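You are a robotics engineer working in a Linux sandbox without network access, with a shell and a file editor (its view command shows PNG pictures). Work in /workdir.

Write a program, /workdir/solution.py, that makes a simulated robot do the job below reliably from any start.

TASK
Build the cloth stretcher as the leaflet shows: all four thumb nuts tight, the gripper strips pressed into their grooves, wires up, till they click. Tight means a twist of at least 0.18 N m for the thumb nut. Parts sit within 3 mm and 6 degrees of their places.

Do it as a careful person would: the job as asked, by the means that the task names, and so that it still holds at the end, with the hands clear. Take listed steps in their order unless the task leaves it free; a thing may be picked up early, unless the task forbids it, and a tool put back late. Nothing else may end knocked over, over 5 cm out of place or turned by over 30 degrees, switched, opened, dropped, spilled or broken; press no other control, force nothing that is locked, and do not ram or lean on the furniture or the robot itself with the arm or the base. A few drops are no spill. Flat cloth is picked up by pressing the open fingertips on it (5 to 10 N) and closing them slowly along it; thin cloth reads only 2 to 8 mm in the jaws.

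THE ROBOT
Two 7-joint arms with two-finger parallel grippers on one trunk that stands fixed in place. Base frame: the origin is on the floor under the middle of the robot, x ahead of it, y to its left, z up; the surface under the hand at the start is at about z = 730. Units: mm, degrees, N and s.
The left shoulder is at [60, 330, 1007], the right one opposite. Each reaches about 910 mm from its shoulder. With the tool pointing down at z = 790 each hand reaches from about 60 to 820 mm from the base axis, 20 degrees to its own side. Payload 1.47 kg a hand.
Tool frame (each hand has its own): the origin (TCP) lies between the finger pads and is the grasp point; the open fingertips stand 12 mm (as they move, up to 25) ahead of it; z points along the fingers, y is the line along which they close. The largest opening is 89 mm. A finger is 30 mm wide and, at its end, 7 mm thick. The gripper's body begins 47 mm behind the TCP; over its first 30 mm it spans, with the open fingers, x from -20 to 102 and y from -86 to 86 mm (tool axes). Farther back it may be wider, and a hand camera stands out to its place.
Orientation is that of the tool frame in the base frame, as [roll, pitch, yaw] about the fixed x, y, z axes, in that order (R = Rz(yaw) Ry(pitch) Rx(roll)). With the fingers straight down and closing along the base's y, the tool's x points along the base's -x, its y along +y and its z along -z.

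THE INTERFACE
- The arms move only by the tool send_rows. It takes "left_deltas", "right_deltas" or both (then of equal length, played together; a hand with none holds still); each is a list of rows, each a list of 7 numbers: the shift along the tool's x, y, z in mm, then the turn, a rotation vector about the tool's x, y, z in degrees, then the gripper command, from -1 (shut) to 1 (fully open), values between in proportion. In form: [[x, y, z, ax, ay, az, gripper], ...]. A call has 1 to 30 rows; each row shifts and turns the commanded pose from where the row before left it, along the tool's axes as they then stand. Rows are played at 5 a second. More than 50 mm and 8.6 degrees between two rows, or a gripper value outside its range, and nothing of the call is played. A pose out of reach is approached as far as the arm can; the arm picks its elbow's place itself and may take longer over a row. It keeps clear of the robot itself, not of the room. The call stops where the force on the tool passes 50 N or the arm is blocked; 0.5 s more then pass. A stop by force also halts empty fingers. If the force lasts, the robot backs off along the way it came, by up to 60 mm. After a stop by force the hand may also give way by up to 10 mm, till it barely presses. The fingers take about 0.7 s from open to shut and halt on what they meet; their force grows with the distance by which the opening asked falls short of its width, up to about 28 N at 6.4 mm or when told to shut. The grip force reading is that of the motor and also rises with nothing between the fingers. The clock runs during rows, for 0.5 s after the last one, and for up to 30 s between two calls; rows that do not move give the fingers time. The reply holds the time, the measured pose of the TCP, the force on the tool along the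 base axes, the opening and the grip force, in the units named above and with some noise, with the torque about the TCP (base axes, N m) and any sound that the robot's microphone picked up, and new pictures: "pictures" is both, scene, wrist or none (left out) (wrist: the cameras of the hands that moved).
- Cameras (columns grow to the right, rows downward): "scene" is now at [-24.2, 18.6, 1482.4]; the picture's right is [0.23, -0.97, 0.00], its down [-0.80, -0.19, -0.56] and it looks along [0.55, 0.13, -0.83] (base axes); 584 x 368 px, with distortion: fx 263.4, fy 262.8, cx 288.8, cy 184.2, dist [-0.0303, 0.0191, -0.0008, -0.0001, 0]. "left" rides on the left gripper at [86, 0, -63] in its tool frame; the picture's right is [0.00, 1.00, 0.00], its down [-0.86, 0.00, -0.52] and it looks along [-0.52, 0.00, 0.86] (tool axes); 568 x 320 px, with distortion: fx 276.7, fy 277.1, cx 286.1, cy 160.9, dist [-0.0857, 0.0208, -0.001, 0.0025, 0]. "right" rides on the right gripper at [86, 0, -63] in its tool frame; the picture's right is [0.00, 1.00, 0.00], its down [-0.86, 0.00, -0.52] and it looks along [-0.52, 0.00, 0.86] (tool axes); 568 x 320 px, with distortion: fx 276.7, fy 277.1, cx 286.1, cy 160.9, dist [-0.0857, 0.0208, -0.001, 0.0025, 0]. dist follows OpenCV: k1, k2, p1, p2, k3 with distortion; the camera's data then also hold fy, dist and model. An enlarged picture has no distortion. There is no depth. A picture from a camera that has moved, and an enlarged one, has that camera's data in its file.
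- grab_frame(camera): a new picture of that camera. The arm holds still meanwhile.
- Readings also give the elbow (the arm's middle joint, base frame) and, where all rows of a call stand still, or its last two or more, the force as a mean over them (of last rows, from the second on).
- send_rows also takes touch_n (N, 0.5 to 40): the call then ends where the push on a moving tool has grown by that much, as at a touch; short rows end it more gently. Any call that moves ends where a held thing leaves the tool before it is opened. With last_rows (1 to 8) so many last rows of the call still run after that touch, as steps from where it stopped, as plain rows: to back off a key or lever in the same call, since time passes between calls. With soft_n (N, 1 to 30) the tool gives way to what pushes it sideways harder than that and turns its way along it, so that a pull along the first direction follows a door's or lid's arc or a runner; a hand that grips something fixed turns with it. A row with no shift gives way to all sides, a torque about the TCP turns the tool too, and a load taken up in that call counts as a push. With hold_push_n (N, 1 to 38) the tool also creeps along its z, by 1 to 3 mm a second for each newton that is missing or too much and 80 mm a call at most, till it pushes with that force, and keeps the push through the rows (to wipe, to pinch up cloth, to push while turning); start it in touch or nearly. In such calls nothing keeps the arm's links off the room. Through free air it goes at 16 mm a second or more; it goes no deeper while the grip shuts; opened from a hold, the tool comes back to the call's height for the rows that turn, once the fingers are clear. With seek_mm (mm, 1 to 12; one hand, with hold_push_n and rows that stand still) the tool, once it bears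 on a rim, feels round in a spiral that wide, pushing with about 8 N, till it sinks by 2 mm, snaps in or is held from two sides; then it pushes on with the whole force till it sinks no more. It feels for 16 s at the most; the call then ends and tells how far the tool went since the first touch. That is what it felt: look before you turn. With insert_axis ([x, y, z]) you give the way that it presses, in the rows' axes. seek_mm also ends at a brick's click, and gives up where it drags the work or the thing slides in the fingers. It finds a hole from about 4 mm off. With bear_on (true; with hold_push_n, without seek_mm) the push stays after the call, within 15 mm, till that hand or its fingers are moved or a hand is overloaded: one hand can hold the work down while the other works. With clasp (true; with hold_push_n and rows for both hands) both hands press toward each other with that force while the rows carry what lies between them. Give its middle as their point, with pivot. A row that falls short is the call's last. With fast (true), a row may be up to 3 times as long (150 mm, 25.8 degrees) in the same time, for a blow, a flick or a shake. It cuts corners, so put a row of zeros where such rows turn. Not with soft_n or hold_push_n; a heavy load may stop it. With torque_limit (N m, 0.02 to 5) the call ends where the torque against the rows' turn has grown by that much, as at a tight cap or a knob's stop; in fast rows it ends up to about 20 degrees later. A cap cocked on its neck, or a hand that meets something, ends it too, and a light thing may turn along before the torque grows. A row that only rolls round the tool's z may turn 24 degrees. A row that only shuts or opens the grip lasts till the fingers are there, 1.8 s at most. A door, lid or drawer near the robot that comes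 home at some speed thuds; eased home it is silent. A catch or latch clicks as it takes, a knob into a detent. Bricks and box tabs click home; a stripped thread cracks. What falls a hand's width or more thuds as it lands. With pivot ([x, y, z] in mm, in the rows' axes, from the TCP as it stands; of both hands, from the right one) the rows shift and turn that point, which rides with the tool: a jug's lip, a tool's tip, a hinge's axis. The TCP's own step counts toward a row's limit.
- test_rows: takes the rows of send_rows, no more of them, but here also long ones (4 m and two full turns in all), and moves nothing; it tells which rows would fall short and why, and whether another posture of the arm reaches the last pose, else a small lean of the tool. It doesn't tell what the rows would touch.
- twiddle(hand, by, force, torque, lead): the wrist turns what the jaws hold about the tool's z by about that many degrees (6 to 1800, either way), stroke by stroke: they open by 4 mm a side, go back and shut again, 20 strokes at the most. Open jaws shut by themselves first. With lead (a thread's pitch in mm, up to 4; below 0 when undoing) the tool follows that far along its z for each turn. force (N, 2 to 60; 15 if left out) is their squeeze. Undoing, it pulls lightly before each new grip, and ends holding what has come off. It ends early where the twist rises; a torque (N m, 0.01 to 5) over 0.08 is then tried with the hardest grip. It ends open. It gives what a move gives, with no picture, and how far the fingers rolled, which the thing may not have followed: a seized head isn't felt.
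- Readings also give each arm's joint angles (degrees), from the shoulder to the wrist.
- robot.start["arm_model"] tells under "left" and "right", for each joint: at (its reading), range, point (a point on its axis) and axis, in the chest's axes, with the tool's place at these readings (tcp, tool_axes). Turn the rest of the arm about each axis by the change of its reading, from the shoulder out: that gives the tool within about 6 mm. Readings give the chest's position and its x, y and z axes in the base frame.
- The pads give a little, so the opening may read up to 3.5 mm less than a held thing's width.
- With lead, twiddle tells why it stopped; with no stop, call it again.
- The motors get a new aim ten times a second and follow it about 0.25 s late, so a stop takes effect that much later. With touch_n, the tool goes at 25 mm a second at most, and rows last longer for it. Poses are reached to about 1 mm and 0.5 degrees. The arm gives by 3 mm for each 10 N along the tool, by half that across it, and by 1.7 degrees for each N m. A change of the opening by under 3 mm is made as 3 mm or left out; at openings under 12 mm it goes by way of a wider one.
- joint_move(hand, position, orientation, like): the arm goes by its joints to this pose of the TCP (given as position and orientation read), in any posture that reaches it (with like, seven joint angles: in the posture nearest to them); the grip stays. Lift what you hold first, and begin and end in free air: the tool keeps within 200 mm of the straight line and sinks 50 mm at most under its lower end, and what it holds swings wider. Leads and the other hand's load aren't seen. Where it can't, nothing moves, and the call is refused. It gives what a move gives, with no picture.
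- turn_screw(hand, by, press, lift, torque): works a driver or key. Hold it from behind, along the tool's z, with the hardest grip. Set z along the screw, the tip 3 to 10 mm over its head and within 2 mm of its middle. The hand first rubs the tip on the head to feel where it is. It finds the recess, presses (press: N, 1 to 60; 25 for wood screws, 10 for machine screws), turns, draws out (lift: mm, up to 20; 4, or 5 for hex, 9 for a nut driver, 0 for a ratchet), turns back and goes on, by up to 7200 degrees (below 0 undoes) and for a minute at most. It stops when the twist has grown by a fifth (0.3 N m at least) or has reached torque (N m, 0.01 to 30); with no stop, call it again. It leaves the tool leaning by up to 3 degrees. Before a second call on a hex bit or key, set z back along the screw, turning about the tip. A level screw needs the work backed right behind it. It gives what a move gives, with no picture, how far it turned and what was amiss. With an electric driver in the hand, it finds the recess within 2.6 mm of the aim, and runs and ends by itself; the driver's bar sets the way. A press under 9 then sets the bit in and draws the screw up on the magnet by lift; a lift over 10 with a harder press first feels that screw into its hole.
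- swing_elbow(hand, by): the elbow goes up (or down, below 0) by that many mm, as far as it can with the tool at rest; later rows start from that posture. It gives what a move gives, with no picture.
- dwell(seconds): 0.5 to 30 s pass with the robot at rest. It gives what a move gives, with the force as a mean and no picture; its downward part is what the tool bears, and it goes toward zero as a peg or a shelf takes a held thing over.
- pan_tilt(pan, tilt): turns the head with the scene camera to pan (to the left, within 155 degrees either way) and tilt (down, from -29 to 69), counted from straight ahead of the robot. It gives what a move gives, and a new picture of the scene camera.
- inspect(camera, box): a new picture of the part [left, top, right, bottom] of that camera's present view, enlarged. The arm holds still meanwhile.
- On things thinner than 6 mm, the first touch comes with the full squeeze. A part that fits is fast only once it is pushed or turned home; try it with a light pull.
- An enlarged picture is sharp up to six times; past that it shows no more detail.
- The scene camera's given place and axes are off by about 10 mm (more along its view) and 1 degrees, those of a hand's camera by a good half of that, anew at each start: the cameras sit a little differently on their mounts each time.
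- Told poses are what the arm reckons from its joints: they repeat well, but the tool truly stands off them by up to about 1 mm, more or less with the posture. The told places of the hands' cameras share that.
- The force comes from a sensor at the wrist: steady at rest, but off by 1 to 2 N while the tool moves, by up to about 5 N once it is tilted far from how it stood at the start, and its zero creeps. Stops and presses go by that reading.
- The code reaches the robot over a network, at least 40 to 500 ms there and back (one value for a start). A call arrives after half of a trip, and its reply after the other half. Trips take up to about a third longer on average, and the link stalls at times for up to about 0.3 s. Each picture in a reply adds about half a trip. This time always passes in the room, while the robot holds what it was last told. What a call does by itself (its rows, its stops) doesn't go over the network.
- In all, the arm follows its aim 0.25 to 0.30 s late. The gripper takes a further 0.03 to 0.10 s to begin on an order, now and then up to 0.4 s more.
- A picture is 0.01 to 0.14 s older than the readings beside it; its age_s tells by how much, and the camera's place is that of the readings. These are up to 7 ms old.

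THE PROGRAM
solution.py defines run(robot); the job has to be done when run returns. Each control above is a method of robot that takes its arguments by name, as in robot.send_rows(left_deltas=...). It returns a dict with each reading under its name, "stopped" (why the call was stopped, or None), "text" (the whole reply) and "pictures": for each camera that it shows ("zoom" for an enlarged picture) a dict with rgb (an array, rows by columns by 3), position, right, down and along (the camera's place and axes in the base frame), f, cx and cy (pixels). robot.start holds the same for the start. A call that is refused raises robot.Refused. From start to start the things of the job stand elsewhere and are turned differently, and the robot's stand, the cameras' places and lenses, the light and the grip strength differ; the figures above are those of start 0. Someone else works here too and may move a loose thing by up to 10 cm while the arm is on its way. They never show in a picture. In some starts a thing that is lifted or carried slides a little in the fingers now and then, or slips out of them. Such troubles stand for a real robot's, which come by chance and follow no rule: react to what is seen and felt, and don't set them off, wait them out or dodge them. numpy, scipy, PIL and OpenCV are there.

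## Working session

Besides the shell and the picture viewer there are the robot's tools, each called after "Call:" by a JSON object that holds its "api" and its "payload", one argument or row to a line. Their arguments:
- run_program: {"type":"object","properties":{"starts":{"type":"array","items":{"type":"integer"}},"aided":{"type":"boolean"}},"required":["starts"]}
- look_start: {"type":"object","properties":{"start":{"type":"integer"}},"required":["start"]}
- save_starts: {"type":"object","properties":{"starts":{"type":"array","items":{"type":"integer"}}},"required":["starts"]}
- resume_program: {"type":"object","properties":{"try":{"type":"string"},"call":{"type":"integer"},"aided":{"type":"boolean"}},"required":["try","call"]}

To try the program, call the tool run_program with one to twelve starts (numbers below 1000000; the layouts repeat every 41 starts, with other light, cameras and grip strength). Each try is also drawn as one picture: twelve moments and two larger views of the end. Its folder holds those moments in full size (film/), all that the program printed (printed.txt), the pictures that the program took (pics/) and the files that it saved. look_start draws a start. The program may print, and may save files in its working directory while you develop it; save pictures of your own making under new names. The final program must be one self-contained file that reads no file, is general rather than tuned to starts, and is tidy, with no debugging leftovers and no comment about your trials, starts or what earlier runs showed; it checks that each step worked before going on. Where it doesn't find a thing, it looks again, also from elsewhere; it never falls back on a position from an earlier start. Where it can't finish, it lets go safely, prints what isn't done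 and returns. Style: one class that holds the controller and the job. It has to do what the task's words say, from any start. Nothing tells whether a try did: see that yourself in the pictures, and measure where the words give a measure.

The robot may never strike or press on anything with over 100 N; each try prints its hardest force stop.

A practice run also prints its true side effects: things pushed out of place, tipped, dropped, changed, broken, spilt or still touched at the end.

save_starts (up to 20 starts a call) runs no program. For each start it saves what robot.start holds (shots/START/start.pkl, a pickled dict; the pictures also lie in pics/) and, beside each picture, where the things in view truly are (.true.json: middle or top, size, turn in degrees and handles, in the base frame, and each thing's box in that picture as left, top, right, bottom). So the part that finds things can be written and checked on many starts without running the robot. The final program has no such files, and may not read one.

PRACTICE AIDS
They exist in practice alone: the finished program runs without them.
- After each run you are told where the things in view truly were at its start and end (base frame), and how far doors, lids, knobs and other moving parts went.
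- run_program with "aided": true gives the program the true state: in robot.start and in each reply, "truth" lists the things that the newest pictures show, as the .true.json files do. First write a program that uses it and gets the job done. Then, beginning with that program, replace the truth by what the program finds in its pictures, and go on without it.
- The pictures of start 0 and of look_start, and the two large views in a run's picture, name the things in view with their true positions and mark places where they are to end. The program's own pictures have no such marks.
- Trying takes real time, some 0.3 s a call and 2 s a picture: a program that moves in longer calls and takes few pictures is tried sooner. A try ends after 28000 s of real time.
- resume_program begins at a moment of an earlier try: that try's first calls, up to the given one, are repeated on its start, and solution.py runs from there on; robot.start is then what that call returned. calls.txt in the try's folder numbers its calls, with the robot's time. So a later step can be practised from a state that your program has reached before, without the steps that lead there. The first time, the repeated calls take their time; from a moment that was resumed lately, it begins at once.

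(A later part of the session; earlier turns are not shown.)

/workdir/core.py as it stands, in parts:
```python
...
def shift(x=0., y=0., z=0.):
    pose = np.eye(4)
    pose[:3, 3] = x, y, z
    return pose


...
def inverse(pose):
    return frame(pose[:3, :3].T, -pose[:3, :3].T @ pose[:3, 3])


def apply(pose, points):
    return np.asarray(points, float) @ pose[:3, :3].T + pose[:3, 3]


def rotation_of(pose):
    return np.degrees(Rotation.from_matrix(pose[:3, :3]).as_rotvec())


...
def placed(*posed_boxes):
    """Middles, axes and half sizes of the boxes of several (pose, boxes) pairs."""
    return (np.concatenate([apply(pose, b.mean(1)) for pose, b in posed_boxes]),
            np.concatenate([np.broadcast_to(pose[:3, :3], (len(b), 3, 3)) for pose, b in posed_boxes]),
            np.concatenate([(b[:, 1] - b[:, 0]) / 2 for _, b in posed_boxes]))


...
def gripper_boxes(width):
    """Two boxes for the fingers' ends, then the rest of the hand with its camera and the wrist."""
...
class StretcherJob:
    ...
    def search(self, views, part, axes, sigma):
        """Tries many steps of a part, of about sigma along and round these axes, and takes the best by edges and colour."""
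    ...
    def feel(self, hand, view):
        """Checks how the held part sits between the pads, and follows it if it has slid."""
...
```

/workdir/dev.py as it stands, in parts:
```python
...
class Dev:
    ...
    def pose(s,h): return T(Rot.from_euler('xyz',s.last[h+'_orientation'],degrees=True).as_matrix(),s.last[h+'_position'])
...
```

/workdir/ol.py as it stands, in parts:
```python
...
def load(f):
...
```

```bash
cd /workdir; export OMP_NUM_THREADS=1 OPENBLAS_NUM_THREADS=1; cat > t37.py <<'E'
from ol import *
import multiprocessing as mp
def one(f):
    j,V=load(f);h=V[0].camera;p=j.held[h]
    r0=j.fit(V,[p],[(p,(.6,.3,.6,.3,.3,.3))],(2,1.4,1,.7))[0];b=p.pose
    l0=j.search(V,p,np.eye(3),(.2,.1,.2,.1,.2,.1));out=[]
    fingers=placed((np.eye(4),gripper_boxes(p.grasp.width-6)[:2]))
    for dz in range(0,36,6):
        p.pose=shift(z=dz)@b
        if dz and gap(placed((shift(z=dz-3)@b,p.shape.bulk)),fingers)>0: break
        l=j.search(V,p,np.eye(3),(3,.2,2.5,.2,4,.2));r=j.fit(V,[p],[(p,(1,.3,1,.3,1,.3))],(1.5,1,.7))[0]
        l=j.search(V,p,np.eye(3),(.2,.1,.2,.1,.2,.1))
        m=apply(p.pose,p.shape.middle)-apply(b,p.shape.middle)
        out.append((l+r.share-l0-r0.share,l-l0,r.share-r0.share,m[0],m[2],rotation_of(p.pose@inverse(b))[1],r.count))
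    return f,p.kind,r0.share,l0,r0.count,max(out)
if __name__=='__main__':
    cv2.setNumThreads(1)
    F=sorted(glob.glob('runs/035_*/st/*feel.pkl')+glob.glob('runs/034_*/st/*feel.pkl')+glob.glob('runs/028_start13/st/*feel.pkl'))
    with mp.Pool(2) as P: R=P.map(one,F)
    pickle.dump(R,open('/tmp/feel.pkl','wb'))
    print(len(R))
    for f,k,s,l,c,o in sorted(R,key=lambda r:-r[5][0]):
        if o[0]>.08 and (np.hypot(o[3],o[4])>1.5 or abs(o[5])>1.5): print(f[5:16],f[-13:-9],k,'%.2f %.2f'%(s,l),c,np.array(o))
E
time python3 t37.py
```

```text
489
034_start46 0400 cross rail 0.30 1.30 41 [ 1.22  0.6   0.62 -0.73  6.32 -1.07 41.  ]
034_start49 1121 strip 0.46 1.45 44 [ 1.04  0.56  0.48 -3.12 -0.02 -1.68 48.  ]
035_start20 0528 nut 0.35 0.85 95 [ 0.96  0.48  0.48  1.52  1.23  1.4  95.  ]
034_start51 1213 strip 0.62 1.35 62 [ 0.95  0.59  0.36 -4.21  5.34  0.41 63.  ]
034_start46 0417 cross rail 0.39 1.58 42 [ 0.9   0.31  0.59 -0.81  4.27 -2.84 38.  ]
035_start20 0640 strip 0.39 0.93 71 [ 0.88  0.59  0.29  0.74  0.16 -4.88 54.  ]
035_start24 0847 strip 0.57 1.60 58 [ 0.88  0.46  0.41  0.63  1.94 -1.76 56.  ]
035_start21 0644 strip 0.54 1.54 60 [ 0.86  0.4   0.46 -2.58  0.56 -2.16 58.  ]
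034_start46 0459 cross rail 0.47 0.98 77 [ 0.84  0.35  0.49  0.71  4.48 -3.88 82.  ]
035_start26 0672 strip 0.43 1.72 44 [ 0.83  0.26  0.57 -1.51  1.37 -2.01 49.  ]
034_start46 0110 cheek 0.60 1.19 72 [ 0.82  0.58  0.24 -4.26 28.76  3.14 90.  ]
034_start60 0060 brace 0.31 1.73 30 [ 0.75  0.33  0.42  0.79  0.73 -2.06 25.  ]
035_start20 0781 strip 0.50 1.59 53 [ 0.73  0.33  0.4   0.85  4.9  -3.18 62.  ]
035_start20 0734 strip 0.50 1.53 52 [ 0.69  0.27  0.42  0.86  5.37 -3.31 63.  ]
034_start51 0111 cheek 0.47 1.47 80 [ 0.69  0.41  0.28  0.88 -1.4  -0.16 73.  ]
034_start54 0080 strip 0.54 1.22 69 [ 0.67  0.34  0.33  0.46  8.29 -1.52 53.  ]
034_start49 1105 strip 0.46 1.74 45 [ 0.65  0.34  0.32 -1.4   1.01  1.8  54.  ]
034_start54 0424 brace 0.71 1.67 38 [ 0.61  0.33  0.28  0.53  4.77 -1.9  34.  ]
035_start22 0609 strip 0.35 1.29 48 [ 0.59  0.29  0.3  -1.47  0.82 -1.   48.  ]
035_start24 0628 strip 0.54 1.91 69 [ 0.58  0.14  0.44 -1.85  1.72 -1.35 69.  ]
035_start20 0377 nut 0.49 0.97 83 [ 0.56  0.27  0.29  0.25  1.97 -0.67 83.  ]
034_start51 0674 nut 0.40 1.11 96 [ 0.55  0.14  0.41 -1.27  0.04  2.19 97.  ]
034_start55 0758 nut 0.47 1.18 97 [ 0.54  0.19  0.35 -1.68  0.26  1.3  94.  ]
035_start21 0693 strip 0.48 1.33 47 [ 0.54  0.24  0.3  -1.49  1.96  0.07 54.  ]
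034_start46 0893 strip 0.62 1.78 52 [ 0.54  0.21  0.33 -1.62  4.   -2.6  53.  ]
035_start27 0658 strip 0.74 1.52 81 [ 0.54  0.31  0.23 -0.78  2.06 -1.59 74.  ]
035_start28 0080 cheek 0.59 1.43 67 [ 0.53  0.21  0.32 -0.34  9.03 -1.31 72.  ]
035_start29 0752 strip 0.70 1.57 44 [ 0.52  0.23  0.3  -0.36  2.49 -1.15 44.  ]
034_start56 0585 nut 0.57 1.14 54 [ 0.51  0.14  0.37  0.01 -1.71  0.23 54.  ]
034_start51 0969 strip 0.31 1.23 56 [ 0.51  0.22  0.29 -1.97 -0.66 -2.05 56.  ]
035_start21 0790 strip 0.71 1.62 54 [ 0.51  0.22  0.29 -1.42  2.34 -1.84 53.  ]
035_start24 0119 nut 0.47 0.94 81 [ 0.5   0.24  0.26 -1.97 -0.19  0.48 80.  ]
035_start28 0070 cheek 0.68 1.14 67 [ 0.49  0.29  0.21  0.29 29.33  0.24 89.  ]
034_start46 0431 cross rail 0.66 1.87 69 [ 0.48  0.14  0.34  2.15 -0.03 -0.57 67.  ]
034_start51 1258 strip 0.70 1.82 63 [ 0.47  0.23  0.24  0.39  3.18 -2.77 63.  ]
034_start54 0366 brace 0.64 1.55 84 [ 0.46  0.21  0.25 -0.21  2.46  2.91 87.  ]
034_start54 0078 strip 0.65 1.31 63 [ 0.46  0.16  0.29 -0.24  4.49 -3.58 63.  ]
034_start54 0403 brace 0.60 1.95 44 [ 0.45  0.1   0.35  0.63  3.86 -0.1  40.  ]
034_start54 0360 brace 0.57 1.58 89 [ 0.45  0.13  0.32 -0.08  3.46  3.23 88.  ]
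034_start55 1035 strip 0.58 1.73 44 [ 0.45  0.28  0.17 -1.28  1.64 -4.87 47.  ]
035_start24 0704 strip 0.60 1.95 69 [ 0.44  0.12  0.32 -1.34  1.4  -0.88 69.  ]
034_start55 0707 nut 0.62 0.97 95 [ 0.44  0.23  0.21 -0.27  2.46  4.61 98.  ]
034_start55 1070 strip 0.41 1.31 44 [ 0.44  0.12  0.32 -2.31  5.11 -4.99 45.  ]
034_start55 0191 brace 0.72 1.69 77 [ 0.43  0.17  0.27  1.76 -0.19 -0.33 70.  ]
034_start49 1103 strip 0.78 1.44 46 [ 0.43  0.24  0.19 -0.5   0.01  2.29 46.  ]
028_start13 0079 strip 0.74 1.48 53 [ 0.42  0.22  0.21 -0.84  2.01 -1.64 52.  ]
034_start55 1068 strip 0.50 1.77 44 [ 0.42  0.3   0.12 -1.38  5.01 -4.16 43.  ]
035_start23 0593 strip 0.35 1.32 50 [ 0.4   0.17  0.23 -1.27  7.83 -3.82 67.  ]
035_start25 0676 strip 0.70 1.55 54 [ 0.4   0.22  0.18 -0.66  1.18 -1.93 53.  ]
035_start25 0773 strip 0.63 1.61 54 [ 0.39  0.18  0.21 -0.59  2.27 -1.68 53.  ]
034_start51 0630 nut 0.55 1.06 95 [ 0.38  0.12  0.25 -0.43 -0.46  2.52 92.  ]
035_start29 0330 cross rail 0.76 1.21 97 [ 0.37  0.14  0.23  1.88  0.21 -0.23 97.  ]
034_start51 0863 nut 0.60 0.86 86 [ 0.36  0.1   0.26 -1.8   1.26  2.36 87.  ]
035_start29 0854 strip 0.73 1.29 46 [ 0.36  0.1   0.26 -0.65  6.95 -0.51 52.  ]
034_start55 0185 brace 0.80 1.70 79 [ 0.36  0.19  0.17  1.86 -0.33 -0.51 69.  ]
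034_start42 0147 brace 0.89 1.51 36 [ 0.36  0.27  0.08  0.27  4.18 -0.75 38.  ]
035_start24 0098 brace 0.75 2.03 31 [ 0.35  0.1   0.25  0.67  0.73 -1.5  31.  ]
034_start51 1013 strip 0.66 1.41 53 [ 0.34  0.15  0.2  -1.33  6.12  0.76 57.  ]
035_start23 0464 nut 0.52 1.14 90 [ 0.34  0.12  0.23 -0.95 -0.26  2.72 91.  ]
034_start54 1199 nut 0.66 1.15 95 [ 0.34  0.09  0.25 -0.92  0.29  3.2  96.  ]
035_start20 0689 strip 0.61 1.50 57 [ 0.34  0.18  0.16 -0.43  2.04 -3.53 52.  ]
034_start46 0252 cross rail 0.78 1.04 115 [  0.33   0.13   0.2    4.47   4.15  -0.   119.  ]
034_start46 0429 cross rail 0.78 1.32 69 [ 0.33  0.11  0.22  1.79  0.04 -0.91 67.  ]
034_start51 0197 brace 0.47 1.07 59 [ 0.33  0.02  0.31  0.19  2.89 -2.03 52.  ]
034_start55 0180 brace 0.77 1.08 79 [ 0.33  0.15  0.18  1.93 -0.1   0.02 76.  ]
034_start49 1015 strip 0.71 2.37 45 [ 0.32  0.08  0.25 -0.86  1.44 -0.58 47.  ]
035_start27 0889 strip 0.73 1.08 36 [ 0.32  0.12  0.2  -1.25  7.08 -0.24 46.  ]
035_start23 0417 nut 0.58 1.26 95 [ 0.32  0.09  0.23 -1.05  0.65  2.28 96.  ]
035_start27 0710 strip 0.63 1.72 55 [ 0.31  0.22  0.1  -0.36  2.34 -3.2  54.  ]
034_start49 1031 strip 0.74 1.97 50 [ 0.31  0.1   0.21 -0.89  0.69 -1.61 56.  ]
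034_start51 1196 strip 0.80 1.91 56 [ 0.3   0.1   0.2  -2.27  5.94  0.01 65.  ]
035_start29 0328 cross rail 0.80 1.18 97 [ 0.29  0.11  0.18  1.79  0.46 -0.02 97.  ]
035_start22 0658 strip 0.53 1.35 64 [ 0.28  0.07  0.21 -2.25  9.37  1.33 73.  ]
035_start22 0544 nut 0.61 1.19 90 [ 0.28  0.08  0.21 -0.34 -0.89  1.5  91.  ]
035_start29 0695 strip 0.76 2.08 61 [ 0.28  0.05  0.24 -1.26  4.97  0.11 65.  ]
034_start49 0707 nut 0.52 0.83 97 [  0.28   0.15   0.13  -6.33  -0.07   4.4  100.  ]
035_start29 0232 brace 0.79 1.59 130 [  0.28   0.1    0.18   1.56   3.24   2.78 135.  ]
035_start23 0718 strip 0.49 1.30 48 [ 0.28  0.28  0.   -1.99  7.58 -5.82 48.  ]
034_start55 1086 strip 0.82 1.14 74 [ 0.28  0.11  0.16 -2.29  2.48 -0.5  82.  ]
034_start54 0159 nut 0.65 1.43 72 [ 0.28  0.08  0.19 -0.19 -0.61 -2.6  70.  ]
035_start24 0538 nut 0.63 1.26 85 [ 0.28  0.07  0.21  0.16 -0.89  1.68 83.  ]
034_start51 0732 nut 0.70 0.90 96 [ 0.27  0.11  0.16 -2.15  3.13  3.39 96.  ]
034_start46 0254 cross rail 0.80 1.11 109 [  0.27   0.1    0.17   4.6    4.14  -0.01 119.  ]
034_start49 1002 strip 0.79 1.55 52 [ 0.27  0.11  0.16 -2.19  4.89  1.52 54.  ]
035_start21 0081 cheek 0.75 1.27 71 [ 0.26  0.07  0.19  1.73  3.47  2.28 72.  ]
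035_start23 0667 strip 0.50 1.28 48 [ 0.26  0.16  0.1  -1.14  6.87 -5.54 48.  ]
034_start55 0867 strip 0.67 1.53 31 [ 0.24  0.21  0.03  0.2   3.27 -1.95 30.  ]
034_start54 0876 nut 0.70 1.16 95 [ 0.24  0.08  0.16 -1.58  1.06  1.76 92.  ]
035_start22 0757 strip 0.60 0.93 36 [ 0.23  0.09  0.14 -2.02  6.29  1.75 55.  ]
034_start46 0848 strip 0.81 1.59 50 [ 0.23  0.08  0.15 -0.95  7.61  2.82 79.  ]
034_start49 1013 strip 0.69 1.89 49 [ 0.22 -0.03  0.25 -1.33  3.86 -2.12 52.  ]
035_start24 0444 nut 0.70 1.25 85 [ 0.22  0.09  0.13 -1.95  1.04  1.28 83.  ]
034_start46 0647 nut 0.68 1.24 96 [ 0.22  0.06  0.16  0.49 -1.01  1.63 97.  ]
035_start24 0826 strip 0.83 1.76 64 [ 0.21  0.07  0.15 -0.23  1.84  0.42 67.  ]
034_start49 0784 nut 0.72 1.35 85 [ 0.21  0.06  0.15 -0.    0.54 -3.81 84.  ]
034_start54 1201 nut 0.71 0.91 95 [ 0.21  0.04  0.17 -1.48  0.92  0.56 92.  ]
035_start20 0079 strip 0.71 1.77 40 [ 0.21  0.06  0.14 -1.36  5.01 -3.89 44.  ]
034_start49 0930 strip 0.80 1.73 44 [ 0.2   0.04  0.16 -1.05  5.83 -1.19 53.  ]
035_start24 0491 nut 0.73 1.19 97 [ 0.2   0.08  0.12 -0.61  0.13  1.78 94.  ]
035_start26 0620 strip 0.76 1.89 49 [ 0.2   0.1   0.1  -0.26  1.19 -1.97 49.  ]
034_start55 0988 strip 0.77 1.55 42 [ 0.2   0.25 -0.05 -0.27  1.83 -3.6  48.  ]
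034_start49 0973 strip 0.82 1.32 44 [ 0.2   0.06  0.14 -0.97  6.12 -0.01 48.  ]
034_start49 1004 strip 0.87 1.51 52 [ 0.2   0.07  0.12 -0.96  1.2  -0.12 52.  ]
035_start20 0404 nut 0.73 1.22 91 [ 0.2   0.08  0.12 -0.75  1.28  1.55 87.  ]
035_start24 0824 strip 0.83 1.17 64 [ 0.2   0.07  0.13 -0.24  1.95  0.5  67.  ]
034_start42 0253 cross rail 0.88 1.22 119 [  0.19   0.09   0.1   -1.98   0.16  -0.01 122.  ]
035_start29 0633 nut 0.78 1.34 73 [ 0.19  0.05  0.14 -1.95  1.84 -0.71 73.  ]
035_start26 0467 nut 0.80 1.22 94 [ 0.19  0.03  0.15 -1.03  0.67  1.66 95.  ]
035_start29 0631 nut 0.72 1.21 76 [ 0.19  0.1   0.09 -0.14  0.88 -4.19 73.  ]
034_start54 0648 cross rail 0.61 0.85 92 [ 0.19  0.05  0.14 -0.38  3.06 -2.58 82.  ]
034_start49 0878 strip 0.80 1.72 44 [ 0.17  0.14  0.04 -0.38  1.33 -2.56 47.  ]
035_start23 0310 nut 0.59 1.06 87 [ 0.17  0.06  0.11 -0.71 -0.02  1.63 91.  ]
035_start20 0568 nut 0.83 1.28 98 [ 0.17  0.08  0.08  0.27  0.17  1.78 94.  ]
034_start51 0714 nut 0.66 1.10 80 [ 0.16  0.11  0.06 -0.01  0.93  3.35 85.  ]
034_start51 0846 nut 0.81 1.39 69 [ 0.16  0.08  0.08 -1.95  1.42 -0.53 65.  ]
034_start55 0609 nut 0.83 1.40 84 [ 0.16  0.06  0.09 -1.81  1.26 -0.39 84.  ]
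035_start27 0103 cheek 0.76 1.33 51 [ 0.16  0.16 -0.    1.49 -1.34 -0.29 40.  ]
034_start42 0601 nut 0.59 0.89 90 [ 0.15  0.13  0.02 -3.1   1.96  4.57 90.  ]
035_start25 0720 strip 0.58 1.48 52 [ 0.15  0.06  0.09 -0.55  2.   -0.15 57.  ]
034_start49 0782 nut 0.73 0.93 85 [ 0.15  0.04  0.11  0.28  0.46 -2.13 85.  ]
034_start55 0885 strip 0.84 2.47 62 [ 0.15  0.11  0.04 -0.15  2.84 -2.82 65.  ]
035_start21 0744 strip 0.61 1.69 44 [ 0.15  0.03  0.12 -1.57  4.56 -3.16 53.  ]
034_start49 0705 nut 0.53 0.98 98 [ 0.15  0.01  0.14  1.78 -1.11 -0.56 97.  ]
034_start54 0994 nut 0.78 0.99 96 [ 0.14  0.03  0.11 -0.48 -0.02  2.01 98.  ]
034_start60 0449 brace 0.88 2.03 25 [ 0.14  0.02  0.12 -0.67  4.34  2.25 25.  ]
034_start46 1012 strip 0.74 1.22 58 [ 0.14  0.03  0.1   0.03  5.45 -0.85 62.  ]
034_start55 0572 nut 0.83 0.85 98 [ 0.13  0.05  0.09  1.35 -1.01  1.04 99.  ]
035_start20 0421 nut 0.83 1.17 95 [ 0.13  0.06  0.08 -1.18  1.12  0.4  92.  ]
035_start24 0759 strip 0.47 1.82 51 [ 0.13 -0.05  0.18 -0.88  1.72 -1.7  51.  ]
035_start20 0488 nut 0.73 1.30 86 [ 0.12  0.03  0.09 -1.04  1.24  0.4  86.  ]
035_start24 0121 nut 0.80 1.23 83 [ 0.12  0.05  0.07 -1.69  1.73 -0.21 82.  ]
035_start22 0493 nut 0.73 1.25 88 [ 0.12  0.04  0.08  1.23 -1.49  0.   86.  ]
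035_start25 0834 strip 0.60 1.53 44 [ 0.12  0.12 -0.   -1.16  6.76  1.92 57.  ]
034_start55 0858 strip 0.79 1.78 86 [ 0.12 -0.03  0.15 -1.75  3.01 -1.34 87.  ]
035_start29 0802 strip 0.93 2.04 44 [ 0.12  0.07  0.05  0.29  2.02 -1.59 46.  ]
035_start26 0573 strip 0.93 1.80 82 [ 0.11  0.05  0.07 -2.02  1.74 -0.63 85.  ]
035_start27 0567 nut 0.73 1.22 86 [ 0.11  0.06  0.04 -1.23  1.43  0.36 83.  ]
034_start54 1220 nut 0.86 1.06 96 [ 0.11  0.05  0.06 -1.08  1.05  1.12 93.  ]
035_start23 0466 nut 0.74 1.27 86 [ 0.11  0.04  0.07 -1.16  1.12 -0.1  86.  ]
034_start51 0844 nut 0.78 1.35 68 [ 0.1   0.08  0.02 -4.35  4.01 -0.28 67.  ]
034_start58 0076 cheek 1.00 1.28 58 [ 0.1   0.1   0.   -0.27  0.93  1.54 54.  ]
034_start54 1012 nut 0.85 1.03 92 [ 0.09  0.03  0.06 -1.05  1.19  1.6  93.  ]
035_start23 0546 strip 0.93 1.76 71 [ 0.09  0.06  0.03 -0.48  1.91 -1.16 70.  ]
034_start60 0777 nut 0.82 1.14 91 [ 0.09  0.04  0.05 -1.56  1.13  0.14 91.  ]
034_start51 1194 strip 0.71 1.33 62 [ 0.08  0.05  0.03 -0.16  1.55  1.33 64.  ]
035_start22 0712 strip 0.58 1.57 48 [ 0.08 -0.05  0.13 -1.57  8.31  0.86 64.  ]
real	0m40.739s
user	0m52.588s
sys	0m3.098s
```

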